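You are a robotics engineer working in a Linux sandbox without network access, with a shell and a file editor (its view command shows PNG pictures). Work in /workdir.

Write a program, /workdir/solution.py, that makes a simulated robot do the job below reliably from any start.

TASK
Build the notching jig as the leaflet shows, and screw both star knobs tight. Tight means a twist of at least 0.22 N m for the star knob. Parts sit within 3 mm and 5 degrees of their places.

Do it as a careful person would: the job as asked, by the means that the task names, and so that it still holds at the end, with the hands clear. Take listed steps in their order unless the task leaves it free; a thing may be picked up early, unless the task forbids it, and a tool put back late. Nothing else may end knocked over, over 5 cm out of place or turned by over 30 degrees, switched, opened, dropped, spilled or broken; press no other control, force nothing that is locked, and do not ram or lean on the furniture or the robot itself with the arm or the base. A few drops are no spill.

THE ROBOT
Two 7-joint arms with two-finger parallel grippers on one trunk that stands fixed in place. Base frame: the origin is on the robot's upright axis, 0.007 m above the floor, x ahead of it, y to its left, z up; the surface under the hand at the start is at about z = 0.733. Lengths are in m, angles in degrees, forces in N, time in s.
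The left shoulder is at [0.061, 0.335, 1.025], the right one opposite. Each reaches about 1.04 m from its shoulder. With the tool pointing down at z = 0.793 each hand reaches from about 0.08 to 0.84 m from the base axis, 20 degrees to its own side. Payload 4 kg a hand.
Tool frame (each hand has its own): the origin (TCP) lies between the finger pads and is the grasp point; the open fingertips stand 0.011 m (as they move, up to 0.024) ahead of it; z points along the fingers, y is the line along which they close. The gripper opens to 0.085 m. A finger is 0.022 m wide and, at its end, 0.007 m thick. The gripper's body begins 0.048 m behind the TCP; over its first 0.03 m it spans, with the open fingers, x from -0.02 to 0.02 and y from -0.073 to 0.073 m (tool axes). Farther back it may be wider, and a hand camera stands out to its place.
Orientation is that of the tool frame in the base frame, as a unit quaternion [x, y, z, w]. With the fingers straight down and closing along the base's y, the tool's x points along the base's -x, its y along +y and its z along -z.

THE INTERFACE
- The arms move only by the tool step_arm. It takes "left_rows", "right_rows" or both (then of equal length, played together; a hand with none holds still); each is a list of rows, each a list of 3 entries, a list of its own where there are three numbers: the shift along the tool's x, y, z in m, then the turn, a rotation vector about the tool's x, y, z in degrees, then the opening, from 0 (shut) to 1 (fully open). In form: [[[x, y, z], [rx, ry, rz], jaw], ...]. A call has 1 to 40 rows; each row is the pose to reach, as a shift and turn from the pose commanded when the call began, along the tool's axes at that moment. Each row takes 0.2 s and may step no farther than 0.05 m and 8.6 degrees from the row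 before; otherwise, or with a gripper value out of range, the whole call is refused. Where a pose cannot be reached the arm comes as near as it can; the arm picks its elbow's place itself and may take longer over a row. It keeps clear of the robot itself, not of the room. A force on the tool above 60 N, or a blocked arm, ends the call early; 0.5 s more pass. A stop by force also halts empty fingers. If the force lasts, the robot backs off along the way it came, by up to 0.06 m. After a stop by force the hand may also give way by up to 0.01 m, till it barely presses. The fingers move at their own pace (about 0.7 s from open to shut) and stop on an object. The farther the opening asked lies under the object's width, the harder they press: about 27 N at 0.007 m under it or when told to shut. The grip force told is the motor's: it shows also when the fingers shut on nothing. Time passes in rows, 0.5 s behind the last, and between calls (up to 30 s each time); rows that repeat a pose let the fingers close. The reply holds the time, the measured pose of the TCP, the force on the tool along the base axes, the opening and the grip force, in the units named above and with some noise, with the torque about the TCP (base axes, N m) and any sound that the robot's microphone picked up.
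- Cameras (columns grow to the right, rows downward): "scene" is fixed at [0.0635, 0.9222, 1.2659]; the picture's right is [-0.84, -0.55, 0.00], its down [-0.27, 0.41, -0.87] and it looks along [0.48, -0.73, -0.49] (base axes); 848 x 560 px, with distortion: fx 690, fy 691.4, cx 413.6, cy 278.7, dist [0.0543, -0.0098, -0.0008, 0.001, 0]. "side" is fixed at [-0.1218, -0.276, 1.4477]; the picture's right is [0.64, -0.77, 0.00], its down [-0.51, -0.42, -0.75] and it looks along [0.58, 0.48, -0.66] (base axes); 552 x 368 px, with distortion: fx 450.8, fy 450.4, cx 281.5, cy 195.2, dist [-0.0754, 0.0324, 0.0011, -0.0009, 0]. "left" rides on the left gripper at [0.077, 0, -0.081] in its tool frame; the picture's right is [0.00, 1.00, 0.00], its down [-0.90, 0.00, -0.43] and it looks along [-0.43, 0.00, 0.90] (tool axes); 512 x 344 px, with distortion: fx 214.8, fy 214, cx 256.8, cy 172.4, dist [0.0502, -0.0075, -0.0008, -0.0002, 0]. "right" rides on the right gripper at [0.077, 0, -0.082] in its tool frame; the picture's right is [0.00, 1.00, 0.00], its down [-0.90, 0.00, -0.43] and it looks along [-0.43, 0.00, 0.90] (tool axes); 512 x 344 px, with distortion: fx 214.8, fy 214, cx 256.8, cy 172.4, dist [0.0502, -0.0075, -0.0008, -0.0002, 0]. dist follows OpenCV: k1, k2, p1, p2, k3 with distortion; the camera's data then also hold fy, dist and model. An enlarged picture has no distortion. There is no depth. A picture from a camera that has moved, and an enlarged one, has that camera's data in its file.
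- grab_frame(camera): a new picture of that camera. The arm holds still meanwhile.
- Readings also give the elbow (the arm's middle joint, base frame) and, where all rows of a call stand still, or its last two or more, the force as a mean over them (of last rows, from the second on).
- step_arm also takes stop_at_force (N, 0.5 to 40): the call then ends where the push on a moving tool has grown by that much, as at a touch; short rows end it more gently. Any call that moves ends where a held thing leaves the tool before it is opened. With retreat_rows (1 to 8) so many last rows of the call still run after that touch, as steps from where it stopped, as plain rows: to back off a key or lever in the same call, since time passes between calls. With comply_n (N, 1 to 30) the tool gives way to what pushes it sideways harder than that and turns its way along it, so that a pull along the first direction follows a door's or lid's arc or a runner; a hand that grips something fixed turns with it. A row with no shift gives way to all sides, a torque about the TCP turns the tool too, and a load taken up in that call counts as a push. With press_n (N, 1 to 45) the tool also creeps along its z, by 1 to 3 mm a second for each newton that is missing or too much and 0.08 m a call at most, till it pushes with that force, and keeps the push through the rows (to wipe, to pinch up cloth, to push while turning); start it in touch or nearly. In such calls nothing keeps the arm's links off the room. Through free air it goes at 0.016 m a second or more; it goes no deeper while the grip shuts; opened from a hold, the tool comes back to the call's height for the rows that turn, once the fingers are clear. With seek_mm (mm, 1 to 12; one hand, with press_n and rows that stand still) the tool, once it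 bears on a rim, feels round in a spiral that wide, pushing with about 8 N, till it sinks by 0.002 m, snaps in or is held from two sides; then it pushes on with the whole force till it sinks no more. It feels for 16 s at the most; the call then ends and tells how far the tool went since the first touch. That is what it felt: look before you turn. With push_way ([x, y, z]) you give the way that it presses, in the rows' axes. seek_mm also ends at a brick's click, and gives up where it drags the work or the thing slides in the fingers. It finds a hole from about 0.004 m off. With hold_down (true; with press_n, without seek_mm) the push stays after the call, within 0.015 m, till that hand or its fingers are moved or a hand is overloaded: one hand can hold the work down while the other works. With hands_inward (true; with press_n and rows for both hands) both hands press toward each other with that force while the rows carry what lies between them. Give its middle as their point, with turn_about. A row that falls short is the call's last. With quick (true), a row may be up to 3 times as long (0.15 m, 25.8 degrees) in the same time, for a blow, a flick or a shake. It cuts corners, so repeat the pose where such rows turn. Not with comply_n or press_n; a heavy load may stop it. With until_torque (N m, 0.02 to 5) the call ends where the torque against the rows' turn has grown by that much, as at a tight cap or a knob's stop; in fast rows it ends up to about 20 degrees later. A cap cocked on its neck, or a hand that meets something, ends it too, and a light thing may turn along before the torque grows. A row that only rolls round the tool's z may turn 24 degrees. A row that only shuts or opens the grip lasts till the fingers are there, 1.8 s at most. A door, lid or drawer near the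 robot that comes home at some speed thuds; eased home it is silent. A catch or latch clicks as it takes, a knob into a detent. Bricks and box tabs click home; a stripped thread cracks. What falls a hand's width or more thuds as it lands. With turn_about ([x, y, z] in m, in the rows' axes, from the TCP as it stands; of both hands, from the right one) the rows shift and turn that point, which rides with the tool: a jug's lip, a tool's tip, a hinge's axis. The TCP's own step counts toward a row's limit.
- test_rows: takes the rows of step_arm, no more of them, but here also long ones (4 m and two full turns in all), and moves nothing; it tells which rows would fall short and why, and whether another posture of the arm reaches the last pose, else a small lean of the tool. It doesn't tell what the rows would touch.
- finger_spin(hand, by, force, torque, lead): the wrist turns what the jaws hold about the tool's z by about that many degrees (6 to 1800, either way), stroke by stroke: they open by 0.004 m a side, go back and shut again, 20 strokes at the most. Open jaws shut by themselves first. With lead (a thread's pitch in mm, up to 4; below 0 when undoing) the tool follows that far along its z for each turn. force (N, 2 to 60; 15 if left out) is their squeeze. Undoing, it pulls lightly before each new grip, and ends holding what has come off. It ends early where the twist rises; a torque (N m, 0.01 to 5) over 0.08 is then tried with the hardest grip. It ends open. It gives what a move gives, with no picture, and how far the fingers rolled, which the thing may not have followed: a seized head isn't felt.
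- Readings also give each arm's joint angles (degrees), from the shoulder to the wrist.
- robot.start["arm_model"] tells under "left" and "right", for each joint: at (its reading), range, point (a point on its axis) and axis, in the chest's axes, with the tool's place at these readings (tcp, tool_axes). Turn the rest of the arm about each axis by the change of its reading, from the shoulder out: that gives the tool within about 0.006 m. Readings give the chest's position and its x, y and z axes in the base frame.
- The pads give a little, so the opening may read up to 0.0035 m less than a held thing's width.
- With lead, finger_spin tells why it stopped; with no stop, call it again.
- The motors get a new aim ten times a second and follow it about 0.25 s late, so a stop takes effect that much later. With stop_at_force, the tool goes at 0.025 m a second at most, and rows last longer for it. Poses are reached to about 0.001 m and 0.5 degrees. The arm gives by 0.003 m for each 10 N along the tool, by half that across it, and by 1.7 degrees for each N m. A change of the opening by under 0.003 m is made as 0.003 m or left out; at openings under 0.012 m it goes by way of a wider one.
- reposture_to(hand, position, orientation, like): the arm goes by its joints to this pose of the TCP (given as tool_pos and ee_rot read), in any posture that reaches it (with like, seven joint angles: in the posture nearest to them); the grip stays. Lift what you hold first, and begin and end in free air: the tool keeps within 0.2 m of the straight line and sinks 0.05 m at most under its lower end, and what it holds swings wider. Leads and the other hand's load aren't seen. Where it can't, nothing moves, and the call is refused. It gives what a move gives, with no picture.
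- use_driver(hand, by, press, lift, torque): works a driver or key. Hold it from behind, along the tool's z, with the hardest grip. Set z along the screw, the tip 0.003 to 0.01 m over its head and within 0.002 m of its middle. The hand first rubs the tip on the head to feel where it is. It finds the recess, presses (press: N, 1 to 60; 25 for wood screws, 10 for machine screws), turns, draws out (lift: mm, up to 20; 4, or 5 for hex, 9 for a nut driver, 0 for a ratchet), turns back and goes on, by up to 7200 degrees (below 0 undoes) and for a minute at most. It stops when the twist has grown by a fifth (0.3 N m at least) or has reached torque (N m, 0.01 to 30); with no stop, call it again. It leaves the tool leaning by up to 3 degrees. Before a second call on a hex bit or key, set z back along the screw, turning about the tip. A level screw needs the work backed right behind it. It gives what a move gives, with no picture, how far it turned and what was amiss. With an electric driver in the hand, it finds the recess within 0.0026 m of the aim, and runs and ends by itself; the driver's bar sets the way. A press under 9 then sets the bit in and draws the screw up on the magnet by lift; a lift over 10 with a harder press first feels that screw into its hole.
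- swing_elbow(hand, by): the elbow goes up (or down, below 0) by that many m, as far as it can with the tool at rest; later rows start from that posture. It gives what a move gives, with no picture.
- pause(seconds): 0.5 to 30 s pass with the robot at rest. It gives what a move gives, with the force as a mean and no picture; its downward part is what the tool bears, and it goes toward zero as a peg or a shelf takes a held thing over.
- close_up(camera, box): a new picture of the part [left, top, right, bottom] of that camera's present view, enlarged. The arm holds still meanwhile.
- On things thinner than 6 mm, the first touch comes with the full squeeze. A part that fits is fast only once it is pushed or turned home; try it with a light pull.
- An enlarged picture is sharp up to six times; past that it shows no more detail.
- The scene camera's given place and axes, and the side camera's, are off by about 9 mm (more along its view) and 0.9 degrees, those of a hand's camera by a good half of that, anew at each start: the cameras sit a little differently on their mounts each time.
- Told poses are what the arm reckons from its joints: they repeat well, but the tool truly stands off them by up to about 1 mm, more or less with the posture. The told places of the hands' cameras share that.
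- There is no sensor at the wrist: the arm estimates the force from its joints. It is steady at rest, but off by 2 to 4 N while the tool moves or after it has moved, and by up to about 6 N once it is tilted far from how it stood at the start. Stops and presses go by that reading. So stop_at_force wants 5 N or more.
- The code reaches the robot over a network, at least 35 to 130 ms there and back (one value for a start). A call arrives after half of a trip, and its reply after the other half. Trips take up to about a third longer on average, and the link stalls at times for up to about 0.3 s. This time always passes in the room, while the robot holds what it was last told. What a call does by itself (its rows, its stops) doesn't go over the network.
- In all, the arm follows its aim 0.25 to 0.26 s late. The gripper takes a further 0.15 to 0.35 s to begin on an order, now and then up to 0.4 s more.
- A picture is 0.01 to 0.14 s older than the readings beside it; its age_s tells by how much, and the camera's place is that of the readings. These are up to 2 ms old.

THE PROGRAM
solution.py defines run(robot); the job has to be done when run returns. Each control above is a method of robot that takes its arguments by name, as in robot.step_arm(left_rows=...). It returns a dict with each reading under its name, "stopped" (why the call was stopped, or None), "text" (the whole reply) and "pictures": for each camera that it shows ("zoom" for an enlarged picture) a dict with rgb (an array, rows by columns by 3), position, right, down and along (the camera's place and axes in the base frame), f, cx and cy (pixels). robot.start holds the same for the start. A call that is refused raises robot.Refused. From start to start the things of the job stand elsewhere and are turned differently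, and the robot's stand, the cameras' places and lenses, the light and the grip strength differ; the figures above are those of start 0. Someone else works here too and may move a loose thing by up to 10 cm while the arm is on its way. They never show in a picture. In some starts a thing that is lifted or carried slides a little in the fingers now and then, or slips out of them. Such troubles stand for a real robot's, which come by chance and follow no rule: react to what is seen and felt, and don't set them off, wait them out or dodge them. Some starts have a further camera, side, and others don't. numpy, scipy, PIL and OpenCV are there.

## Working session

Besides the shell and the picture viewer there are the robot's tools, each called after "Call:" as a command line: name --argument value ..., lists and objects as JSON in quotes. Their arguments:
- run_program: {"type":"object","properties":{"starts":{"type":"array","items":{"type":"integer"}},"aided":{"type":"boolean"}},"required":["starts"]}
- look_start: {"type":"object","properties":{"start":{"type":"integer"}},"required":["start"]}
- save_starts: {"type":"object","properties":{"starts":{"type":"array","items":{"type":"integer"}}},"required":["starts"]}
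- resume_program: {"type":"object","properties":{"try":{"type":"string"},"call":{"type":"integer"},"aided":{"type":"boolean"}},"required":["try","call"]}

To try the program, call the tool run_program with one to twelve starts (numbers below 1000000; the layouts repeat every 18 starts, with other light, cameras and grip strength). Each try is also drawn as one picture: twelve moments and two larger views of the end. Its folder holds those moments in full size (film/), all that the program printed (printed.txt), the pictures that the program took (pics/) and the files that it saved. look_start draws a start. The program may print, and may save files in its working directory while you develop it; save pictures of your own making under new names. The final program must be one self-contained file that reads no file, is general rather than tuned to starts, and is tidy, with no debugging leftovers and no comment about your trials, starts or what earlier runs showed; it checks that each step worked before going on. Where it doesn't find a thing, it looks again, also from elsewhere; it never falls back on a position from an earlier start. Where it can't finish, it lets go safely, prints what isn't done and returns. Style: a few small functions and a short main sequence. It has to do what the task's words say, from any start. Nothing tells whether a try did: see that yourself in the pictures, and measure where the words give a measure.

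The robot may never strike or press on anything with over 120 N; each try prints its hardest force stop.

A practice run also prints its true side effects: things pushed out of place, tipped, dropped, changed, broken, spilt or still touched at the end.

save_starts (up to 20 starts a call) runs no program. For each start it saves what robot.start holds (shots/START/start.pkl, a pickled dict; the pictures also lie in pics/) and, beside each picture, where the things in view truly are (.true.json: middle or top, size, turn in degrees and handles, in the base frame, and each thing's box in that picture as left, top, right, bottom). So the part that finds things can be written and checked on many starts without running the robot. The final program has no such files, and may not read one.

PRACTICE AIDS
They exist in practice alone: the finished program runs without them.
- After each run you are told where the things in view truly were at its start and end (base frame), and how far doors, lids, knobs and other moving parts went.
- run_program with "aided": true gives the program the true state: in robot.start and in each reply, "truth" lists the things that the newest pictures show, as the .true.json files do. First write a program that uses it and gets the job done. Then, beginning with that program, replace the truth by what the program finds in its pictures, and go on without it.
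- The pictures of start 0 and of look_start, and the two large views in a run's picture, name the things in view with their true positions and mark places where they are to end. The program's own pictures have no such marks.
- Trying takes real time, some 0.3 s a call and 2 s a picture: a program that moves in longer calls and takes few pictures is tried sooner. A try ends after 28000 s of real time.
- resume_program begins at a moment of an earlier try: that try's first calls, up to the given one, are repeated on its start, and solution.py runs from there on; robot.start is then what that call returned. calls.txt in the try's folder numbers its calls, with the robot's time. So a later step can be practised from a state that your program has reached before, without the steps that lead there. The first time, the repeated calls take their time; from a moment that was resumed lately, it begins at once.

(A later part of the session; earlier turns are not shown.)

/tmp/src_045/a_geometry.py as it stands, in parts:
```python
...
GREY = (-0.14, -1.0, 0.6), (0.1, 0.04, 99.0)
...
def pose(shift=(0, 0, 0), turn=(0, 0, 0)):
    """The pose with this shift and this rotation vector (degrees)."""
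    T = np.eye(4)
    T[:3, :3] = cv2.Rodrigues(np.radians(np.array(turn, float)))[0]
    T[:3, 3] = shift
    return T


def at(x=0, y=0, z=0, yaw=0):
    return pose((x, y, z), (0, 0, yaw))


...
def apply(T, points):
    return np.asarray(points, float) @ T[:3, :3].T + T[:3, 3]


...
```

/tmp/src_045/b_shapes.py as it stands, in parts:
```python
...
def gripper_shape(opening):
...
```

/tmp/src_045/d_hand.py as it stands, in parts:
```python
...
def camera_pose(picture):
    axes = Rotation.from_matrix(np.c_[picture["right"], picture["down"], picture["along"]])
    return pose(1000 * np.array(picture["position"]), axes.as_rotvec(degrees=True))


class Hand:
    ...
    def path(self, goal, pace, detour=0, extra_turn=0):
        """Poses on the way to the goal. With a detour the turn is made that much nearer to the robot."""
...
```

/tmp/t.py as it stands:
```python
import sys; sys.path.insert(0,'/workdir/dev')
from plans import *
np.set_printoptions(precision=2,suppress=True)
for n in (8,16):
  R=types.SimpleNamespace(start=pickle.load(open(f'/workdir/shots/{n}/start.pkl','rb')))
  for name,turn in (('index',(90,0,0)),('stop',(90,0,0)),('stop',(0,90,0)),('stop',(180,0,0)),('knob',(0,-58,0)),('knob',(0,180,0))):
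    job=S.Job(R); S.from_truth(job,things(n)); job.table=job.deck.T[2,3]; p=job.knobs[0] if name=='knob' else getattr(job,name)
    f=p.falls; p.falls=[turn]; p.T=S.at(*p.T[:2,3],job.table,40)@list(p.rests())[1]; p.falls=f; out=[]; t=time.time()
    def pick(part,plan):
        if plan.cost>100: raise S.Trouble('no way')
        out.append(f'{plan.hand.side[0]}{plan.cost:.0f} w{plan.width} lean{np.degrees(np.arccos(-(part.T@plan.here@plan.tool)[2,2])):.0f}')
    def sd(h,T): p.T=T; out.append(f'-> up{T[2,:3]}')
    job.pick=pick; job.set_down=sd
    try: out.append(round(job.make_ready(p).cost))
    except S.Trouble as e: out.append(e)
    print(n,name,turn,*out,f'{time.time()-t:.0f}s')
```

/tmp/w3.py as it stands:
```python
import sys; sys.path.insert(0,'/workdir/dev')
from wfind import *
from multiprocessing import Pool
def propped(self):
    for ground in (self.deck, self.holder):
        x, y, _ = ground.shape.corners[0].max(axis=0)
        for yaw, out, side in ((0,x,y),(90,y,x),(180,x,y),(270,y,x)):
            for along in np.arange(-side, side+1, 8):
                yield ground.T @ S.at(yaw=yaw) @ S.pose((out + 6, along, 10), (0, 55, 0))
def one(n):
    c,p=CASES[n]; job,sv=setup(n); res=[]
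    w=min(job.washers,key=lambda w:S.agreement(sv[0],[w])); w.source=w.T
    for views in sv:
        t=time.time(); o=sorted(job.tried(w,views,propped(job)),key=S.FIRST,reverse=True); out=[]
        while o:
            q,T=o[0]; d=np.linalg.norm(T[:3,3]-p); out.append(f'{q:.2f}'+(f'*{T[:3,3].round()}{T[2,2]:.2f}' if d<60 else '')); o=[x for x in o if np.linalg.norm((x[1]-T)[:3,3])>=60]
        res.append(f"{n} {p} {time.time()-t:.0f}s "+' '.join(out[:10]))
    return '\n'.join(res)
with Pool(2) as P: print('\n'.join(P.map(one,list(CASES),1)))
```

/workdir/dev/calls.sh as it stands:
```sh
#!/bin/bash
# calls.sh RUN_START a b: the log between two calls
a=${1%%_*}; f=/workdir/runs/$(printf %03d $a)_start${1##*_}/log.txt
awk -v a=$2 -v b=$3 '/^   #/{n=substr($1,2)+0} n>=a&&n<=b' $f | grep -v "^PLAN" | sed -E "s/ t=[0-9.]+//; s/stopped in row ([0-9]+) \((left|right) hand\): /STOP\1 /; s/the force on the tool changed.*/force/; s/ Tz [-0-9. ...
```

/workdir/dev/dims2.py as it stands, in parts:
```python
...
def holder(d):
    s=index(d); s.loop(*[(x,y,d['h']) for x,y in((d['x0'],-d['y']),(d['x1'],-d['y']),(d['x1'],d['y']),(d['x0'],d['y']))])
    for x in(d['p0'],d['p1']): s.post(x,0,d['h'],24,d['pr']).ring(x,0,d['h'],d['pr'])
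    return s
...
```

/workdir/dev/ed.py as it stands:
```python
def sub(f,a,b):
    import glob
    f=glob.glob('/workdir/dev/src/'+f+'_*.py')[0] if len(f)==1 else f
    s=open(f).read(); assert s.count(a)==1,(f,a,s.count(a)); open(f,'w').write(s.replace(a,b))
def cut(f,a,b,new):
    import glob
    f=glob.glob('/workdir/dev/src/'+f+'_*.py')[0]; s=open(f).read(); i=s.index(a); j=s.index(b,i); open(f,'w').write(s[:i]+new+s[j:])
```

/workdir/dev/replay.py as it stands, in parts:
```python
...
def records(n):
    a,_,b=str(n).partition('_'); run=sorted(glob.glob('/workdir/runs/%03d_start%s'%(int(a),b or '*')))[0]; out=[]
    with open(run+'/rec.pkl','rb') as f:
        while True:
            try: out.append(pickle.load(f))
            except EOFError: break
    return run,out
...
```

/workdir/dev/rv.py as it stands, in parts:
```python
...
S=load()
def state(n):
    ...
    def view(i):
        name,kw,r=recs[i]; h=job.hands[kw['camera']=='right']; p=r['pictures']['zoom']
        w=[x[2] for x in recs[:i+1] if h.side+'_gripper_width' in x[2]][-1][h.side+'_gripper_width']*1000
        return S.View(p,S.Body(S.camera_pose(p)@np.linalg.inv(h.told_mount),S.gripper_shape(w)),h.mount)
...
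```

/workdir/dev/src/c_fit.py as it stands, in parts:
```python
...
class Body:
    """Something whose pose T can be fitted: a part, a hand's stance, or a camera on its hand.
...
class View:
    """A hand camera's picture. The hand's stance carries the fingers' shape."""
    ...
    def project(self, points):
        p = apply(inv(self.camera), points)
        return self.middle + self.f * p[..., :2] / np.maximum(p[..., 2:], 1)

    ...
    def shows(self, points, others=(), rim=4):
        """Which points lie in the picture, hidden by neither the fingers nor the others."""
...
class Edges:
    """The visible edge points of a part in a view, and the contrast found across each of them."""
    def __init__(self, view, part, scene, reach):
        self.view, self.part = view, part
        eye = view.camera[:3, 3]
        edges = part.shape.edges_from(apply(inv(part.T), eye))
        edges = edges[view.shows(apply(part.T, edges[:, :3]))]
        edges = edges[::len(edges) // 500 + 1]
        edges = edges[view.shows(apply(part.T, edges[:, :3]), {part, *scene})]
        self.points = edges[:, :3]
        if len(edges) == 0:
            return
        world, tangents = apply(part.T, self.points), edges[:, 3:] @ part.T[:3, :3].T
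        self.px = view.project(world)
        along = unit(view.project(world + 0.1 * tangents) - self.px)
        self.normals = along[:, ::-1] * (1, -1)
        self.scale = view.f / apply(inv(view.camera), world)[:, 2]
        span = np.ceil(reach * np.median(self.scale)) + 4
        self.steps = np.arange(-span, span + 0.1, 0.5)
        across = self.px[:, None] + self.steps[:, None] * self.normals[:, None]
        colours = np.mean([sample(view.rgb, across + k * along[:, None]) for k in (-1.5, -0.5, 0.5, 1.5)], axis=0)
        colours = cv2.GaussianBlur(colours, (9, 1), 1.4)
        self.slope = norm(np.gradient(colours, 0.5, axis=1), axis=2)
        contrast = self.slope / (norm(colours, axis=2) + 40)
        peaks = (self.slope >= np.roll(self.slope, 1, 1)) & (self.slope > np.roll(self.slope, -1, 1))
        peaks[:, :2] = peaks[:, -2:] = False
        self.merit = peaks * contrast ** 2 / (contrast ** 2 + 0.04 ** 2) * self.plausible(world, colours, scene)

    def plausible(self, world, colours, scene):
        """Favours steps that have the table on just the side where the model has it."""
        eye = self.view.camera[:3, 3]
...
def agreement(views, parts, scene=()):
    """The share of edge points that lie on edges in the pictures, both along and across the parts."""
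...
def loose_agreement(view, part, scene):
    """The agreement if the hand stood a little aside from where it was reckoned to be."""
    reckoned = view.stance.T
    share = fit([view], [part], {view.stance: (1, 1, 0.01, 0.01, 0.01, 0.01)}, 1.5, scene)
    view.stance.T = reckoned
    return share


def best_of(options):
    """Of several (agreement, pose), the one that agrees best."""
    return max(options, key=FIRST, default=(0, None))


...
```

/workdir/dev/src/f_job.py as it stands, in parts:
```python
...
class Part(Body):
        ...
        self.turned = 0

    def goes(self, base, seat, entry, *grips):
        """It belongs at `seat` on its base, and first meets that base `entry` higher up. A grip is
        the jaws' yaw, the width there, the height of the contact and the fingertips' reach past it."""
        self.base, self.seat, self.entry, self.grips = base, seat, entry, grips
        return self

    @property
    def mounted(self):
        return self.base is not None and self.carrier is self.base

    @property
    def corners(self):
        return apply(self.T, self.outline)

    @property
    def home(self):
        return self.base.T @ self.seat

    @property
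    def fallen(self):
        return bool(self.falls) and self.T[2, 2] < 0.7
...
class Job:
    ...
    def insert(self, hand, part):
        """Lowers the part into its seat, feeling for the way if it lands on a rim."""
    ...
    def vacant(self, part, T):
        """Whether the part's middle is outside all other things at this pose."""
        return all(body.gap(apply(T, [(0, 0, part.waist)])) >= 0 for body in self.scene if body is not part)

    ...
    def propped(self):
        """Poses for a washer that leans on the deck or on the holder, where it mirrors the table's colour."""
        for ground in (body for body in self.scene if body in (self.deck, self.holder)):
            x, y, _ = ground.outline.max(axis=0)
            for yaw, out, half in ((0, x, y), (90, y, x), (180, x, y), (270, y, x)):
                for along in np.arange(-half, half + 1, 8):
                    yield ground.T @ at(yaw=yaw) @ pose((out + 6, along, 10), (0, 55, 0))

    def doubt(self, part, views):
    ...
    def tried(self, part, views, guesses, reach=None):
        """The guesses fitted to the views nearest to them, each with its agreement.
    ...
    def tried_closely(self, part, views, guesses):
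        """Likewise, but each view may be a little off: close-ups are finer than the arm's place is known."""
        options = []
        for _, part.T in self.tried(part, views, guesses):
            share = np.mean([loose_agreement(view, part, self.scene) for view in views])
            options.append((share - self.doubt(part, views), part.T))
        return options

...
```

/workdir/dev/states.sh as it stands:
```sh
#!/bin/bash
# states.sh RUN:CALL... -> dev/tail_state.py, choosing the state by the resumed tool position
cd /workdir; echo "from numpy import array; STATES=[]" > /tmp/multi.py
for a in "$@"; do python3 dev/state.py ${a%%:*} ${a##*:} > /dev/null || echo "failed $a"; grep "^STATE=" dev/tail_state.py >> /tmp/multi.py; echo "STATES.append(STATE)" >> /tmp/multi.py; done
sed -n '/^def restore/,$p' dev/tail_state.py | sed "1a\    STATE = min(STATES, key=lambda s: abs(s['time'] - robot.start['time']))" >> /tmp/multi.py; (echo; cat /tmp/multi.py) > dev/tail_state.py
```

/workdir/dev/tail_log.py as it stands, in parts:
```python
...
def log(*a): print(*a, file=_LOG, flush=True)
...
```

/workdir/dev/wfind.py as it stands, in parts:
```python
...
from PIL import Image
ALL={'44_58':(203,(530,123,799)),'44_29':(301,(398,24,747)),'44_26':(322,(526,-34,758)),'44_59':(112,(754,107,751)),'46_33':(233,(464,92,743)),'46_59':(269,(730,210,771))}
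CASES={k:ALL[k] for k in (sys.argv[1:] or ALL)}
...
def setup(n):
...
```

Call:
run_program --starts '[21,27,30,34,35,38]' --aided true

```text
start 21: the program ran to its end; ended at 686 s after 322 calls; force stops 0; side effects: none; picture: runs/052_start21/film.png
truly, at the start (base frame, m): jig deck middle [0.581, 0.142, 0.768], turned -174.0 degrees; low bridge middle [0.612, 0.507, 0.751], turned -178.0 degrees; dark index block middle [0.492, 0.006, 0.741], turned 26.0 degrees; notched fence middle [0.782, 0.202, 0.763], turned -90.0 degrees; stop block middle [0.709, -0.047, 0.756], turned -82.0 degrees; washer middle [0.623, -0.115, 0.757], turned -85.0 degrees; washer middle [0.627, -0.169, 0.757], turned -85.0 degrees; star knob middle [0.473, -0.169, 0.744], turned -115.0 degrees; star knob middle [0.771, -0.121, 0.744], turned -45.0 degrees; washer holder middle [0.627, -0.167, 0.746], turned -85.0 degrees
truly, at the end (base frame, m): jig deck middle [0.541, 0.125, 0.768], turned -174.0 degrees; low bridge middle [0.612, 0.507, 0.751], turned -178.0 degrees; dark index block middle [0.492, 0.006, 0.741], turned 26.0 degrees; notched fence middle [0.547, 0.067, 0.783], turned -174.0 degrees; stop block middle [0.709, -0.047, 0.756], turned -82.0 degrees; washer middle [0.623, -0.115, 0.757], turned -85.0 degrees; washer middle [0.671, 0.08, 0.795], turned -112.0 degrees; star knob middle [0.473, -0.169, 0.744], turned -115.0 degrees; star knob middle [0.771, -0.121, 0.744], turned -45.0 degrees; leaflet middle [0.932, 0.178, 0.864], turned -93.0 degrees; washer holder middle [0.627, -0.167, 0.746], turned -85.0 degrees
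0.5 OK fence
@ 111 Trouble: DROP
@ 153 Trouble: the left hand's move ended early (out of reach)
@ 198 Trouble: DROP
@ 238 Trouble: DROP
@ 270 Trouble: the washer is not where it was expected
OK washer

start 27: the program ran to its end; ended at 2179 s after 827 calls; force stops 0; side effects: none; picture: runs/052_start27/film.png
truly, at the start (base frame, m): jig deck middle [0.404, 0.029, 0.772], turned 4.0 degrees; low bridge middle [0.472, 0.373, 0.754], turned 4.0 degrees; dark index block middle [0.305, -0.291, 0.744], turned -34.0 degrees; notched fence middle [0.465, 0.23, 0.766], turned 16.0 degrees; stop block middle [0.345, -0.132, 0.759], turned -93.0 degrees; washer middle [0.536, -0.123, 0.761], turned -96.0 degrees; washer middle [0.53, -0.177, 0.761], turned -96.0 degrees; star knob middle [0.566, -0.307, 0.748], turned -97.0 degrees; star knob middle [0.359, -0.232, 0.748], turned -55.0 degrees; leaflet middle [0.743, -0.018, 0.868], turned -95.0 degrees; washer holder middle [0.53, -0.175, 0.75], turned -96.0 degrees
truly, at the end (base frame, m): jig deck middle [0.404, 0.029, 0.772], turned 4.0 degrees; low bridge middle [0.472, 0.373, 0.754], turned 4.0 degrees; dark index block middle [0.305, -0.291, 0.744], turned -34.0 degrees; notched fence middle [0.4, 0.087, 0.786], turned 4.0 degrees; stop block middle [0.345, -0.132, 0.759], turned -93.0 degrees; washer middle [0.5, -0.086, 0.746], turned -101.0 degrees; washer middle [0.53, -0.177, 0.761], turned -96.0 degrees; star knob middle [0.566, -0.307, 0.748], turned -97.0 degrees; star knob middle [0.359, -0.232, 0.748], turned -55.0 degrees; dark wedge middle [0.36, 0.559, 0.779], turned -92.0 degrees; dark wedge middle [0.362, 0.619, 0.779], turned -92.0 degrees; wedge holder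 middle [0.361, 0.589, 0.75], turned -92.0 degrees
1.0 OK fence
@ 103 Trouble: DROP
@ 172 Trouble: the washer was not found
@ 245 Trouble: the washer was not found
@ 327 Trouble: the washer was not found
@ 420 Trouble: the washer was not found
@ 513 Trouble: the washer was not found
@ 613 Trouble: the washer was not found
@ 716 Trouble: the washer was not found
@ 826 Trouble: the washer was not found
FAILED washer

start 30: the program ran to its end; ended at 2062 s after 834 calls; force stops 0; side effects: none; picture: runs/052_start30/film.png
truly, at the start (base frame, m): jig deck middle [0.454, 0.189, 0.783], turned 27.0 degrees; low bridge middle [0.531, 0.498, 0.766], turned -15.0 degrees; dark index block middle [0.599, 0.02, 0.756], turned -27.0 degrees; notched fence middle [0.385, 0.369, 0.778], turned -176.0 degrees; stop block middle [0.343, -0.195, 0.771], turned 179.0 degrees; washer middle [0.524, -0.035, 0.772], turned -87.0 degrees; washer middle [0.526, -0.089, 0.772], turned -87.0 degrees; star knob middle [0.369, -0.112, 0.759], turned 142.0 degrees; star knob middle [0.386, -0.041, 0.759], turned 4.0 degrees; washer holder middle [0.526, -0.087, 0.761], turned -87.0 degrees; leaflet middle [0.785, 0.084, 0.879], turned -83.0 degrees
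truly, at the end (base frame, m): jig deck middle [0.454, 0.189, 0.783], turned 27.0 degrees; low bridge middle [0.531, 0.498, 0.766], turned -15.0 degrees; dark index block middle [0.599, 0.02, 0.756], turned -27.0 degrees; notched fence middle [0.429, 0.241, 0.798], turned 27.0 degrees; stop block middle [0.343, -0.195, 0.771], turned 179.0 degrees; washer middle [0.524, -0.035, 0.772], turned -87.0 degrees; washer middle [0.48, -0.02, 0.758], turned -84.0 degrees; star knob middle [0.369, -0.112, 0.759], turned 142.0 degrees; star knob middle [0.386, -0.041, 0.759], turned 4.0 degrees; dark wedge middle [0.312, 0.639, 0.791], turned -87.0 degrees; dark wedge middle [0.309, 0.699, 0.791], turned -87.0 degrees; wedge holder middle [0.31, 0.669, 0.762], turned -87.0 degrees
0.3 OK fence
@ 106 Trouble: DROP
@ 176 Trouble: the washer was not found
@ 248 Trouble: the washer was not found
@ 330 Trouble: the washer was not found
@ 418 Trouble: the washer was not found
@ 510 Trouble: the washer was not found
@ 616 Trouble: the washer was not found
@ 723 Trouble: the washer was not found
@ 833 Trouble: the washer was not found
FAILED washer

start 34: the program ran to its end; ended at 608 s after 304 calls; force stops 0; side effects: none; picture: runs/052_start34/film.png
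truly, at the start (base frame, m): jig deck middle [0.656, 0.198, 0.781], turned 9.0 degrees; low bridge middle [0.873, 0.397, 0.763], turned -41.0 degrees; dark index block middle [0.398, -0.135, 0.753], turned 69.0 degrees; notched fence middle [0.776, 0.377, 0.775], turned -42.0 degrees; stop block middle [0.432, -0.071, 0.768], turned 168.0 degrees; washer middle [0.635, -0.092, 0.77], turned -127.0 degrees; washer middle [0.603, -0.135, 0.77], turned -127.0 degrees; star knob middle [0.502, 0.016, 0.757], turned 39.0 degrees; star knob middle [0.377, -0.015, 0.757], turned 76.0 degrees; washer holder middle [0.604, -0.134, 0.759], turned -127.0 degrees; leaflet middle [0.85, -0.095, 0.877], turned -127.0 degrees
truly, at the end (base frame, m): jig deck middle [0.616, 0.215, 0.781], turned 9.0 degrees; low bridge middle [0.873, 0.397, 0.763], turned -41.0 degrees; dark index block middle [0.398, -0.135, 0.753], turned 69.0 degrees; notched fence middle [0.607, 0.273, 0.795], turned 9.0 degrees; stop block middle [0.432, -0.071, 0.768], turned 168.0 degrees; washer middle [0.635, -0.092, 0.77], turned -127.0 degrees; washer middle [0.484, 0.253, 0.808], turned -54.0 degrees; star knob middle [0.502, 0.016, 0.757], turned 39.0 degrees; star knob middle [0.377, -0.015, 0.757], turned 76.0 degrees; washer holder middle [0.604, -0.134, 0.759], turned -127.0 degrees
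0.9 OK fence
@ 123 Trouble: DROP
@ 166 Trouble: DROP
@ 207 Trouble: DROP
@ 246 Trouble: DROP
OK washer

start 35: the program ran to its end; ended at 594 s after 292 calls; force stops 0; side effects: none; picture: runs/052_start35/film.png
truly, at the start (base frame, m): jig deck middle [0.379, 0.261, 0.773], turned 101.0 degrees; low bridge middle [0.412, 0.566, 0.755], turned -171.0 degrees; dark index block middle [0.61, 0.188, 0.745], turned 33.0 degrees; notched fence middle [0.463, 0.482, 0.767], turned 2.0 degrees; stop block middle [0.405, -0.094, 0.76], turned 79.0 degrees; washer middle [0.595, -0.005, 0.762], turned -100.0 degrees; washer middle [0.585, -0.058, 0.762], turned -100.0 degrees; star knob middle [0.354, 0.042, 0.749], turned -131.0 degrees; star knob middle [0.43, 0.0, 0.749], turned 140.0 degrees; leaflet middle [0.759, 0.407, 0.869], turned -82.0 degrees; washer holder middle [0.586, -0.056, 0.751], turned -100.0 degrees
truly, at the end (base frame, m): jig deck middle [0.379, 0.262, 0.773], turned 101.0 degrees; low bridge middle [0.412, 0.566, 0.755], turned -171.0 degrees; dark index block middle [0.61, 0.188, 0.745], turned 33.0 degrees; notched fence middle [0.323, 0.25, 0.787], turned 101.0 degrees; stop block middle [0.405, -0.094, 0.76], turned 79.0 degrees; washer middle [0.596, -0.004, 0.762], turned -100.0 degrees; washer middle [0.346, 0.128, 0.8], turned 103.0 degrees; star knob middle [0.354, 0.042, 0.749], turned -131.0 degrees; star knob middle [0.43, 0.0, 0.749], turned 140.0 degrees; washer holder middle [0.588, -0.055, 0.751], turned -100.0 degrees
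0.8 OK fence
@ 105 Trouble: DROP
@ 148 Trouble: DROP
@ 191 Trouble: DROP
@ 236 Trouble: DROP
OK washer

start 38: the program ran to its end; ended at 894 s after 437 calls; force stops 0; side effects: none; picture: runs/052_start38/film.png
truly, at the start (base frame, m): jig deck middle [0.635, 0.183, 0.781], turned -147.0 degrees; low bridge middle [0.634, 0.541, 0.764], turned -166.0 degrees; dark index block middle [0.475, -0.192, 0.754], turned 6.0 degrees; notched fence middle [0.658, 0.407, 0.776], turned 1.0 degrees; stop block middle [0.664, -0.136, 0.769], turned -137.0 degrees; washer middle [0.794, -0.001, 0.77], turned -97.0 degrees; washer middle [0.788, -0.054, 0.77], turned -97.0 degrees; star knob middle [0.602, -0.008, 0.757], turned 165.0 degrees; star knob middle [0.503, -0.128, 0.757], turned 83.0 degrees; washer holder middle [0.788, -0.052, 0.759], turned -97.0 degrees
truly, at the end (base frame, m): jig deck middle [0.594, 0.167, 0.781], turned -147.0 degrees; low bridge middle [0.634, 0.541, 0.764], turned -166.0 degrees; dark index block middle [0.475, -0.192, 0.754], turned 6.0 degrees; notched fence middle [0.624, 0.118, 0.796], turned -147.0 degrees; stop block middle [0.664, -0.136, 0.769], turned -137.0 degrees; washer middle [0.794, -0.001, 0.77], turned -97.0 degrees; washer middle [0.73, 0.185, 0.808], turned 79.0 degrees; star knob middle [0.602, -0.008, 0.757], turned 165.0 degrees; star knob middle [0.503, -0.128, 0.757], turned 83.0 degrees; leaflet middle [0.946, 0.268, 0.877], turned -84.0 degrees; washer holder middle [0.788, -0.052, 0.759], turned -97.0 degrees
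2.1 1.6 5.0 0.6 OK fence
@ 156 Trouble: DROP
@ 277 Trouble: the washer slipped out of the fingers
@ 315 Trouble: the left hand's move ended early (out of reach)
@ 358 Trouble: the washer slipped out of the fingers
OK washer
```

```bash
cd /workdir && grep -h TRUTH runs/052_start{27,30,38}/log.txt | grep -v "tilt 0 \[0.7[67]"; grep -h "CLOSELY washer" runs/052_start27/log.txt | grep "\[\(49\|50\).\. *-[89].\." | cut -c1-90 | head -6;  grep -h "CLOSELY washer" runs/052_start30/log.txt | grep "\[4[78].\. *-[12].\." | cut -c1-90 | head -6; dev/calls.sh 52_38 156 277 120 | grep  "plan\|DRAG\|RELAY\|CLOSELY washer"; dev/calls.sh 52_38 273 277 150; dev/calls.sh 52_38 352 358 150;  dev/calls.sh 52_21 238 270 120 | grep  "TRUTH\|plan\|DRAG\|RELAY\|CLOSELY washer\|fit .washer"
```

```text
  TRUTH washer [0.5, -0.086, 0.746] yaw -101.0 tilt 61 [0.731, 0.762]
  TRUTH washer [0.53, -0.177, 0.761] yaw -96.0 tilt 0 [0.759, 0.762]
  TRUTH washer [0.48, -0.02, 0.758] yaw -84.0 tilt 67 [0.745, 0.771]
  TRUTH washer [0.746, 0.076, 0.746] yaw -46.0 tilt 0 [0.745, 0.748]
  CLOSELY washer 8 0.34[500. -92. 745.][-0.85 -0.44  0.28]
  CLOSELY washer 48 0.38[501. -90. 744.][-0.93 -0.22  0.28]
  CLOSELY washer 8 0.28[500. -90. 740.][-0.85 -0.45  0.28]
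  CLOSELY washer 8 0.28[502. -93. 737.][-0.97  0.22  0.13]
  CLOSELY washer 48 0.38[502. -89. 744.][-0.64 -0.72  0.28]
  CLOSELY washer 8 0.29[504. -90. 736.][-0.92 -0.1   0.38]
  CLOSELY washer 12 0.45[485. -19. 756.][-0.16 -0.92  0.35]
  CLOSELY washer 8 0.42[486. -19. 756.][-0.94  0.03  0.35]
  CLOSELY washer 45 0.51[484. -20. 757.][-0.97  0.01  0.23]
  CLOSELY washer 12 0.21[489. -20. 762.][-0.67  0.14  0.73]
  CLOSELY washer 8 0.44[485. -19. 756.][-0.94 -0.01  0.35]
  CLOSELY washer 47 0.49[484. -19. 757.][-0.97  0.01  0.23]
 CLOSELY washer 2 0.87[746. 76. 745.][-0. 0. 1.]
RELAY [washer] call 183
DRAG [washer] call 183
 CLOSELY washer 3 0.88[744. 76. 745.][-0. 0. 1.]
RELAY [washer] call 212
DRAG [washer] call 212
 CLOSELY washer 2 0.88[739. 76. 745.][-0. 0. 1.]
RELAY [washer] call 241
DRAG [washer] call 241
 plan 2.6 left [-0. 0. -24.58 0. 0. 0.] 0.0
 #273 step l 8r [0. 0. 19.05] [0. -0. -0.] {stop_at_force: 8} -> [685.1 52.8 767.6] F [-1.4, -0.4, 4.7] w 36.0 0.4 q [19, 69, -15, 42, 15, 71, 2] 
 #274 step l 3r [0. 0. 0.] [0. -0. -0.] -> [686. 51.8 768.7] F [-2.4, -0.3, 6.9] w 23.2 24.6 q [19, 68, -16, 42, 15, 70, 2] 
 fit [washer] 1 r2 q=0.88 [-0.36 1.14 0.12 -0. -0.03 4.74] @ [684.82 52.06 745.19] 153.13
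 #276 step l 13r [0.06 -0.02 -107.75] [-0. 0. 0.] -> [685.3 52.6 873.] F [-0.9, -1.0, -0.5] w 23.2 25.0 q [20, 63, -16, 35, 14, 83, 3] 
 SOUND heard thud
 #277 step l 16r [21.71 -62.25 -2.51] [-2.6 0.3 109.8] -> [695.9 61.8 873.] F [-3.1, -0.5, -0.5] w 0.0 20.2 q [18, 65, -19, 30, 17, 86, 27] STOP4 the 
TROUBLE the washer slipped out of the fingers 277
RECOVER [] call 277
 #352 step l 3r [-0.63 -0.06 0.57] [0.2 -0.1 3.9] -> [573.1 171.2 803.6] F [-1.1, -0.7, 0.2] w 36.0 0.1 q [9, 46, -15, 86, 14, 49, -14] 
 #353 step l 3r [-0.06 0.04 -0.19] [0. -0.4 0.1] -> [573.2 171.1 803.4] F [-1.1, -0.3, 0.6] w 36.0 0.1 q [9, 47, -15, 85, 14, 50, -14] 
 #354 step l 8r [0.04 0.03 18.4] [-0. 0. -0.] {stop_at_force: 8} -> [573.1 170.7 787.5] F [-1.8, -0.9, 4.6] w 36.4 0.8 q [9, 48, -14, 86, 14, 48, -14]
 #355 step l 3r [0. 0. 0.] [0. 0. -0.] -> [573.1 170.2 788.6] F [-2.1, -1.0, 6.5] w 23.2 25.0 q [9, 48, -14, 86, 14, 48, -14] 
 fit [washer] 1 r2 q=0.98 [-0.2 0.8 0.16 0. -0.03 2.17] @ [572.97 170.34 765.08] 168.13
 #357 step l 12r [-0.05 -0.14 -87.82] [-0. 0. -0.] -> [572.9 171. 872.8] F [-1.3, -0.4, -0.3] w 23.2 24.6 q [8, 41, -16, 82, 12, 59, -12] 
 #358 step l 16r [142.23 46.36 -2.1] [-2.2 -0.5 109.1] -> [602.5 152.6 874.1] F [-2.3, -1.0, -0.6] w 0.0 18.4 q [7, 46, -22, 72, 17, 65, 10] STOP4 the
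TROUBLE the washer slipped out of the fingers 358
RECOVER [] call 358
 CLOSELY washer 2 0.80[644. -60. 731.][0. -0. 1.]
 CLOSELY washer 12 0.80[644. -60. 731.][0.01 -0.03 1.]
 plan 4.68 left [-0. 0. -24.58 0. 0. 0.] 0.0
 fit [washer] 1 r4 q=0.85 [-0.31 -0.39 0.06 0. -0.01 -1.15] @ [644.37 -60.23 731.52] 95.67
 fit [washer] 1 r2 q=0.00 [0.3 -0.51 0. -0. -0. 0.33] @ [644.84 -59.87 731.52] 96.0
```

```bash
cd /workdir && cat > /tmp/w4.py <<'E'
import sys; sys.path.insert(0,'/workdir/dev')
import wfind
from wfind import *
from multiprocessing import Pool
from PIL import Image
CASES.clear(); CASES.update({'52_27':(103,(500,-86,746)),'52_30':(106,(480,-20,758))})
pl=S.Edges.plausible
def one(n):
    c,p=CASES[n]; job,sv=setup(n); _,recs,view=state(n); res=[]
    w=min(job.washers,key=lambda w:S.agreement(sv[0],[w])); w.source=w.T
    L=open(glob.glob('/workdir/runs/052_start%s'%n[3:])[0]+'/log.txt').read().split('\n')
    idx=[i for i in range(c,340) if recs[i][0]=='close_up' and recs[i][1]['box'][2]-recs[i][1]['box'][0]<100]
    ims=[]
    for a,b in zip(idx[::2],idx[1::2]):
        V=[view(a),view(b)]; G=[T for T in job.propped() if all(v.shows(T[None,:3,3],rim=60).all() for v in V)]
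        if not G: continue
        out=[]
        for mode in (0,1):
            S.Edges.plausible=(lambda *a:1) if mode else pl
            q,T=S.best_of([o for o in job.tried_closely(w,V,G) if job.vacant(w,o[1])])
            if T is None: continue
            d=np.linalg.norm(T[:3,3]-p); out.append(f'{q:.2f}'+(f'*{T[:3,3].round()}{np.degrees(np.arccos(T[2,2])):.0f}' if d<20 else ''))
        res.append('/'.join(out))
        if T is not None and d<20 and len(ims)<4:
            for v in V:
                im=v.rgb.clip(0,255).astype(np.uint8).copy(); x,y=v.project(T[None,:3,3])[0]
                for px in v.project(S.apply(T,w.shape.edges[::3,:3])): im[int(px[1]+.5),int(px[0]+.5)]=(255,0,0)
                ims.append(np.array(Image.fromarray(im).crop((x-90,y-90,x+90,y+90)).resize((360,360))))
    return n+' '+'  '.join(res),ims
with Pool(2) as P: R=P.map(one,list(CASES),1)
for r in R: print(r[0])
Image.fromarray(np.vstack([np.hstack((r[1]*4)[:4]) for r in R])).save('/workdir/pics/a.png')
E
python3 /tmp/w4.py
```

```text
52_27 0.25/0.36  0.10/0.26  0.21*[507. -88. 737.]59/0.32*[508. -89. 739.]61  0.23/0.32  0.25/0.33  0.11/0.26  0.13/0.27  0.37/0.31  0.34/0.48  0.20/0.35  0.15/0.21  0.19*[499. -96. 743.]68/0.33*[509. -89. 740.]61  0.14/0.40  0.11/0.28  0.20/0.24  0.22/0.34  0.12/0.28  0.28/0.32  0.15/0.29  0.19*[514. -91. 737.]62/0.25*[508. -89. 740.]62  0.33/0.34  0.20/0.28  0.18*[505. -90. 737.]67/0.26*[508. -89. 739.]65  0.10/0.25  0.16/0.23
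52_30 0.45*[483. -19. 753.]65/0.89*[482. -20. 757.]67  0.14/0.15  0.13/0.19  0.18/0.15  0.40*[484. -20. 755.]64/0.88*[482. -20. 758.]67  0.09/0.21  0.17/0.13  0.18/0.33  0.11/0.14  0.07/0.20  0.22/0.24  0.43*[484. -20. 758.]64/0.87*[482. -20. 759.]67  0.42*[484. -19. 756.]64/0.89*[482. -20. 757.]67  0.10/0.18  0.12/0.17  0.07/0.06  0.15/0.13  0.43*[484. -20. 756.]63/0.87*[482. -20. 757.]67  0.19/0.15  0.02/0.20  0.22/0.20  0.26/0.25  0.10/0.19  0.44*[484. -20. 757.]64/0.86*[482. -20. 758.]67  0.10/0.07  0.15/0.15  0.05/0.12  0.27/0.17
```

View /workdir/pics/a.png

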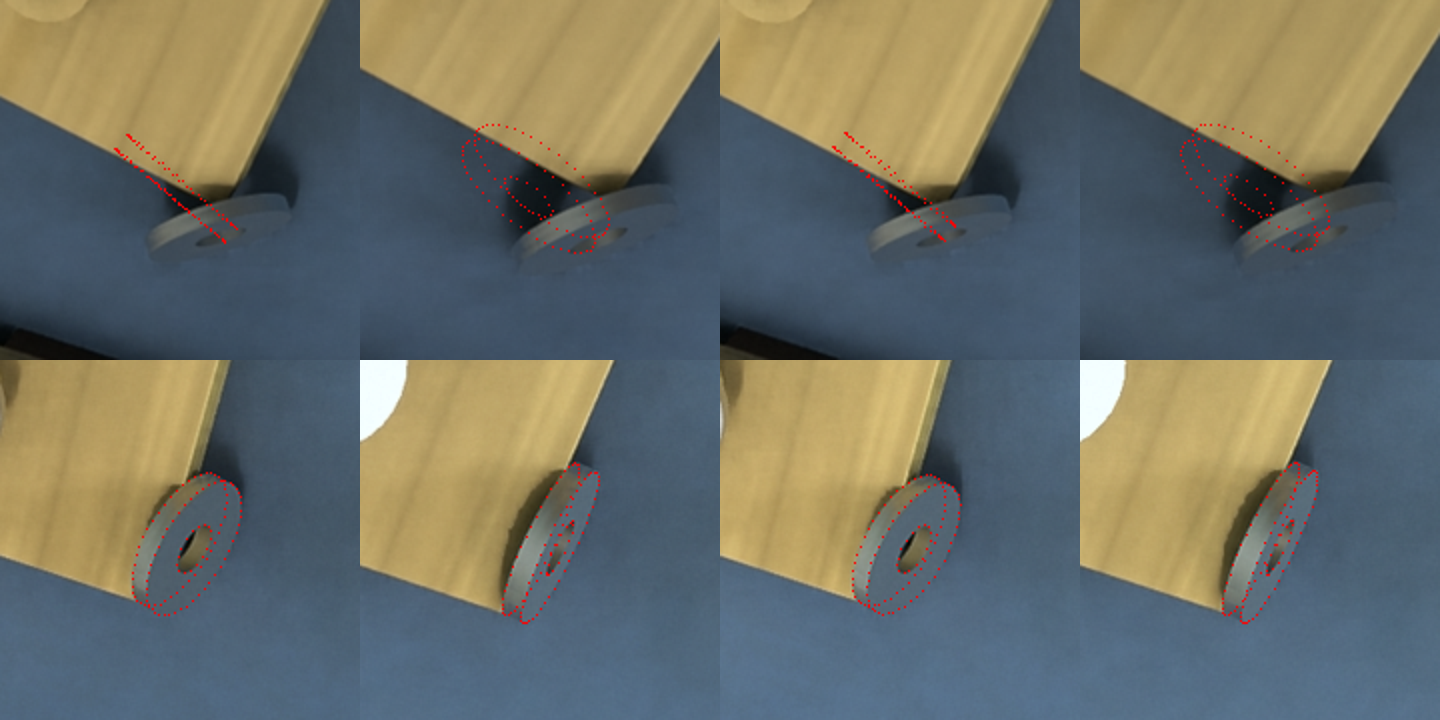

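```bash
cd /workdir && python3 - <<'E'
import sys; sys.path.insert(0,'/workdir/dev')
from ed import *
sub('f','''    @property
    def leeway(self):''','''    @property
    def mirrors(self):
        """Leaning steel takes on the table's colour."""
        return self.tone is GREY and self.T[2, 2] < 0.8

    @property
    def leeway(self):''')
sub('c','''        self.merit = peaks * contrast ** 2 / (contrast ** 2 + 0.04 ** 2) * self.plausible(world, colours, scene)
''','''        self.merit = peaks * contrast ** 2 / (contrast ** 2 + 0.04 ** 2)
        if not part.mirrors:
            self.merit *= self.plausible(world, colours, scene)
''')
sub('f','''"""Poses for a washer that leans on the deck or on the holder, where it mirrors the table's colour."""''','''"""Poses for a washer that leans on a side or a corner of the deck or the holder."""''')
sub('f','''                for along in np.arange(-half, half + 1, 8):
                    yield ground.T @ at(yaw=yaw) @ pose((out + 6, along, 10), (0, 55, 0))
''','''                for along, turn in [(along, 0) for along in np.arange(-half, half + 1, 8)] + [(half, 30), (half, 60)]:
                    yield ground.T @ at(yaw=yaw) @ at(out, along, yaw=turn) @ pose((5, 0, 11), (0, 58, 0))
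''')
sub('/workdir/dev/wfind.py',"'46_59':(269,(730,210,771))}","'46_59':(269,(730,210,771)),'52_27':(103,(500,-86,746)),'52_30':(106,(480,-20,758))}")
sub('/tmp/w3.py','propped(job))','job.propped())')
E
python3 /tmp/w3.py 46_33 44_29 44_26 52_27 52_30; cp dev/tail_state.py /tmp/tail_state_a.py; dev/states.sh 52_27:102 52_30:105; (grep -v "^def restore\|^    " /tmp/tail_state_a.py; grep -v "^from numpy" dev/tail_state.py) > /tmp/t.py; cp /tmp/t.py dev/tail_state.py; dev/build.sh log state r
```

```text
46_33 (464, 92, 743) 12s 0.69*[462.  94. 740.]0.68 0.62 0.59 0.58 0.57 0.54 0.52 0.51 0.47 0.45
46_33 (464, 92, 743) 12s 0.70*[462.  95. 740.]0.67 0.70 0.63 0.63 0.61 0.59 0.53 0.52 0.49 0.49
44_29 (398, 24, 747) 12s 0.82*[399.  27. 746.]0.44 0.57 0.51 0.51 0.47 0.46 0.46 0.44 0.43 0.37
44_29 (398, 24, 747) 12s 0.77*[399.  27. 747.]0.41 0.51 0.50 0.47 0.47 0.43 0.43 0.39 0.39 0.37
44_26 (526, -34, 758) 11s 0.83*[526. -36. 755.]0.67 0.62 0.55 0.55 0.53 0.51 0.51 0.50 0.50 0.50
44_26 (526, -34, 758) 12s 0.85*[527. -34. 758.]0.50 0.57 0.56 0.53 0.52 0.51 0.50 0.50 0.49 0.48
52_27 (500, -86, 746) 12s 0.80*[501. -88. 745.]0.47 0.62 0.59 0.58 0.56 0.55 0.53 0.53 0.46 0.46
52_27 (500, -86, 746) 11s 0.68*[501. -87. 744.]0.45 0.63 0.56 0.55 0.54 0.54 0.50 0.48 0.47 0.46
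52_30 (480, -20, 758) 12s 0.75*[483. -20. 758.]0.39 0.60 0.56 0.52 0.48 0.47 0.45 0.44 0.43 0.41
52_30 (480, -20, 758) 12s 0.69*[483. -20. 759.]0.39 0.60 0.51 0.50 0.48 0.47 0.46 0.44 0.41 0.38
```

Call:
resume_program --try "052_start27" --call 102

```text
start 27: the program ran to its end; ended at 938 s after 277 calls; force stops 0; side effects: none; picture: runs/053_start27/film.png
truly, at the start (base frame, m): jig deck middle [0.404, 0.029, 0.772], turned 4.0 degrees; low bridge middle [0.472, 0.373, 0.754], turned 4.0 degrees; dark index block middle [0.305, -0.291, 0.744], turned -34.0 degrees; notched fence middle [0.465, 0.23, 0.766], turned 16.0 degrees; stop block middle [0.345, -0.132, 0.759], turned -93.0 degrees; washer middle [0.536, -0.123, 0.761], turned -96.0 degrees; washer middle [0.53, -0.177, 0.761], turned -96.0 degrees; star knob middle [0.566, -0.307, 0.748], turned -97.0 degrees; star knob middle [0.359, -0.232, 0.748], turned -55.0 degrees; leaflet middle [0.743, -0.018, 0.868], turned -95.0 degrees; washer holder middle [0.53, -0.175, 0.75], turned -96.0 degrees
truly, at the end (base frame, m): jig deck middle [0.404, 0.029, 0.772], turned 4.0 degrees; low bridge middle [0.472, 0.373, 0.754], turned 4.0 degrees; dark index block middle [0.305, -0.291, 0.744], turned -34.0 degrees; notched fence middle [0.4, 0.087, 0.786], turned 4.0 degrees; stop block middle [0.345, -0.132, 0.759], turned -93.0 degrees; washer middle [0.5, -0.086, 0.746], turned -101.0 degrees; washer middle [0.53, -0.177, 0.761], turned -96.0 degrees; star knob middle [0.566, -0.307, 0.748], turned -97.0 degrees; star knob middle [0.359, -0.232, 0.748], turned -55.0 degrees; dark wedge middle [0.36, 0.559, 0.779], turned -92.0 degrees; dark wedge middle [0.362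, 0.619, 0.779], turned -92.0 degrees; wedge holder middle [0.361, 0.589, 0.75], turned -92.0 degrees
@ 59 Trouble: the washer was not found
@ 122 Trouble: the washer was not found
@ 195 Trouble: the washer was not found
@ 276 Trouble: the washer was not found
```

Call:
resume_program --try "052_start30" --call 105

```text
start 30: the program ran to its end; ended at 579 s after 160 calls; force stops 0; side effects: none; picture: runs/054_start30/film.png
truly, at the start (base frame, m): jig deck middle [0.454, 0.189, 0.783], turned 27.0 degrees; low bridge middle [0.531, 0.498, 0.766], turned -15.0 degrees; dark index block middle [0.599, 0.02, 0.756], turned -27.0 degrees; notched fence middle [0.385, 0.369, 0.778], turned -176.0 degrees; stop block middle [0.343, -0.195, 0.771], turned 179.0 degrees; washer middle [0.524, -0.035, 0.772], turned -87.0 degrees; washer middle [0.526, -0.089, 0.772], turned -87.0 degrees; star knob middle [0.369, -0.112, 0.759], turned 142.0 degrees; star knob middle [0.386, -0.041, 0.759], turned 4.0 degrees; washer holder middle [0.526, -0.087, 0.761], turned -87.0 degrees; leaflet middle [0.785, 0.084, 0.879], turned -83.0 degrees
truly, at the end (base frame, m): jig deck middle [0.454, 0.189, 0.783], turned 27.0 degrees; low bridge middle [0.531, 0.498, 0.766], turned -15.0 degrees; dark index block middle [0.599, 0.02, 0.756], turned -27.0 degrees; notched fence middle [0.429, 0.241, 0.798], turned 27.0 degrees; stop block middle [0.343, -0.195, 0.771], turned 179.0 degrees; washer middle [0.524, -0.026, 0.772], turned -88.0 degrees; washer middle [0.317, 0.186, 0.81], turned -105.0 degrees; star knob middle [0.369, -0.112, 0.759], turned 142.0 degrees; star knob middle [0.386, -0.041, 0.759], turned 4.0 degrees; dark wedge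 middle [0.312, 0.639, 0.791], turned -87.0 degrees; dark wedge middle [0.309, 0.699, 0.791], turned -87.0 degrees; wedge holder middle [0.31, 0.669, 0.762], turned -87.0 degrees; washer holder middle [0.526, -0.078, 0.761], turned -88.0 degrees
@ 86 Trouble: the fingers met something over the washer
OK
```

Call:
resume_program --try "044_start29" --call 300

```text
start 29: the program ran to its end; ended at 1529 s after 298 calls; force stops 0; side effects: none; picture: runs/055_start29/film.png
truly, at the start (base frame, m): jig deck middle [0.408, 0.181, 0.772], turned 94.0 degrees; low bridge middle [0.37, 0.462, 0.755], turned -176.0 degrees; dark index block middle [0.368, -0.059, 0.745], turned 9.0 degrees; notched fence middle [0.353, 0.363, 0.767], turned 7.0 degrees; stop block middle [0.566, 0.273, 0.76], turned -142.0 degrees; washer middle [0.55, -0.052, 0.761], turned -92.0 degrees; washer middle [0.549, -0.106, 0.761], turned -92.0 degrees; star knob middle [0.425, -0.067, 0.748], turned 72.0 degrees; star knob middle [0.292, 0.003, 0.748], turned -163.0 degrees; leaflet middle [0.735, 0.142, 0.869], turned -84.0 degrees; washer holder middle [0.549, -0.104, 0.75], turned -92.0 degrees; dark wedge middle [0.281, 0.622, 0.78], turned -85.0 degrees
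truly, at the end (base frame, m): jig deck middle [0.408, 0.181, 0.772], turned 94.0 degrees; low bridge middle [0.37, 0.462, 0.755], turned -176.0 degrees; dark index block middle [0.368, -0.059, 0.745], turned 9.0 degrees; notched fence middle [0.35, 0.176, 0.787], turned 94.0 degrees; stop block middle [0.566, 0.273, 0.76], turned -142.0 degrees; washer middle [0.55, -0.052, 0.761], turned -92.0 degrees; washer middle [0.398, 0.024, 0.747], turned -179.0 degrees; star knob middle [0.425, -0.067, 0.748], turned 72.0 degrees; star knob middle [0.292, 0.003, 0.748], turned -163.0 degrees; dark wedge middle [0.281, 0.622, 0.78], turned -85.0 degrees; dark wedge middle [0.276, 0.681, 0.78], turned -85.0 degrees; wedge holder middle [0.278, 0.652, 0.751], turned -85.0 degrees
@ 60 Trouble: the washer was not found
@ 134 Trouble: the washer was not found
@ 205 Trouble: the washer was not found
@ 297 Trouble: the washer was not found
```

```bash
cd /workdir && grep -h "CLOSELY washer" runs/053_start27/log.txt | grep "\[\(49\|50\).\. *-[89].\." | cut -c1-90 | head -8; grep -h "CLOSELY washer" runs/055_start29/log.txt | grep "\[\(39\|40\).\. *[23].\." | cut -c1-90 | head -8; dev/calls.sh 54_30 0 160 120 | grep  "plan\|DRAG\|RELAY\|CLOSELY washer.* 0\.[6-9].\[\|TROUBLE"; dev/calls.sh 53_27 44 53 60 | grep "#\|INSP"
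```

```text
  CLOSELY washer 8 0.41[502. -89. 744.][-0.94 -0.16  0.29]
  CLOSELY washer 8 0.38[501. -94. 743.][-0.98 -0.01  0.2 ]
  CLOSELY washer 8 0.38[502. -89. 745.][-0.96 -0.09  0.27]
  CLOSELY washer 8 0.41[501. -94. 742.][-0.98 -0.06  0.19]
  CLOSELY washer 48 0.40[502. -94. 742.][-0.79 -0.59  0.17]
  CLOSELY washer 8 0.43[398.  28. 746.][-0.97 -0.04  0.24]
  CLOSELY washer 48 0.52[400.  29. 747.][-0.79 -0.57  0.24]
  CLOSELY washer 8 0.47[407.  31. 749.][-0.97 -0.1   0.23]
  CLOSELY washer 48 0.61[400.  30. 747.][-0.78 -0.59  0.22]
  CLOSELY washer 2 0.08[399.  33. 757.][ 0. -0.  1.]
  CLOSELY washer 12 0.36[399.  28. 748.][ 0.39 -0.63  0.67]
  CLOSELY washer 8 0.45[407.  31. 749.][-0.97 -0.09  0.23]
  CLOSELY washer 48 0.57[400.  29. 746.][-0.78 -0.57  0.24]
 CLOSELY washer 8 0.87[482. -20. 757.][-0.92 -0.05 0.38]
RELAY [washer] call 49
DRAG [washer] call 49
 CLOSELY washer 2 0.83[473. -20. 746.][0. 0. 1.]
 plan 2.59 right [-0. 0. -24.58 0. 0. 0.] 0.0
TROUBLE the fingers met something over the washer 86
RELAY [washer] call 108
DRAG [washer] call 108
 plan 0.45 right [-0. -0. -24.58 -0. -0. -180.] 0.0
 #45 step r 8r [87.81 -237.01 32.93] [0.4 -0.1 0.3] -> [544.
INSPECT [washer] call 46
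 #47 step r 8r [166.96 168.41 -13.72] [0.2 0.2 -0.2] -> [441
 #49 step r 6r [-72.05 -152.59 16.31] [-0.1 -0.1 -0.2] -> [5
 #51 step r 7r [15.45 219.68 -27.77] [-0.1 0.2 0.2] -> [357.
 #53 step r 6r [-72.64 -152.87 15.56] [-0.1 -0.3 -0.2] -> [4
```

```bash
cd /workdir && cat > /tmp/w5.py <<'E'
import sys; sys.path.insert(0,'/workdir/dev')
from wfind import *
for n,m in (('52_27','53_27'),('44_29','55_29')):
    c,p=ALL[n]; job,sv=setup(n); _,recs=records(m)
    def view(i):
        name,kw,r=recs[i]; h=job.hands[kw['camera']=='right']; pic=r['pictures']['zoom']
        return S.View(pic,S.Body(S.camera_pose(pic)@np.linalg.inv(h.told_mount),S.gripper_shape(85)),h.mount)
    w=min(job.washers,key=lambda w:S.agreement(sv[0],[w])); w.source=w.T
    o=sorted(job.tried(w,sv[0],[T for T in job.propped() if np.linalg.norm(T[:3,3]-p)<30]),key=S.FIRST)[-4:]
    idx=[i for i in range(40,len(recs)) if recs[i][0]=='close_up' and recs[i][1]['box'][2]-recs[i][1]['box'][0]<100]; k=0
    for a,b in zip(idx[::2],idx[1::2]):
        V=[view(a),view(b)]
        if k<3 and all(v.shows(np.array([p],float),rim=140).all() for v in V):
            k+=1; out=[]
            for reach in (5,2,1):
                q,w.T=S.best_of(job.tried(w,V,[T for _,T in o],reach)); out.append(f'r{reach} {np.mean([S.loose_agreement(v,w,job.scene) for v in V]):.2f} {w.T[:3,3].round()} {w.T[2,2]:.2f}')
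            print(m,a,*out)
E
python3 /tmp/w5.py
```

```text
53_27 48 r5 0.42 [502. -89. 745.] 0.29 r2 0.46 [501. -88. 746.] 0.43 r1 0.48 [501. -88. 745.] 0.43
53_27 106 r5 0.30 [500. -89. 734.] 0.49 r2 0.72 [501. -88. 746.] 0.49 r1 0.72 [501. -88. 746.] 0.49
53_27 174 r5 0.41 [502. -89. 745.] 0.28 r2 0.51 [501. -88. 745.] 0.43 r1 0.48 [501. -88. 745.] 0.43
55_29 49 r5 0.50 [407.  32. 750.] 0.26 r2 0.46 [398.  28. 746.] 0.27 r1 0.38 [398.  27. 745.] 0.36
55_29 119 r5 0.45 [408.  32. 751.] 0.27 r2 0.42 [398.  28. 746.] 0.29 r1 0.39 [398.  28. 747.] 0.38
55_29 186 r5 0.40 [398.  28. 746.] 0.23 r2 0.43 [398.  28. 746.] 0.28 r1 0.38 [398.  27. 746.] 0.38
```

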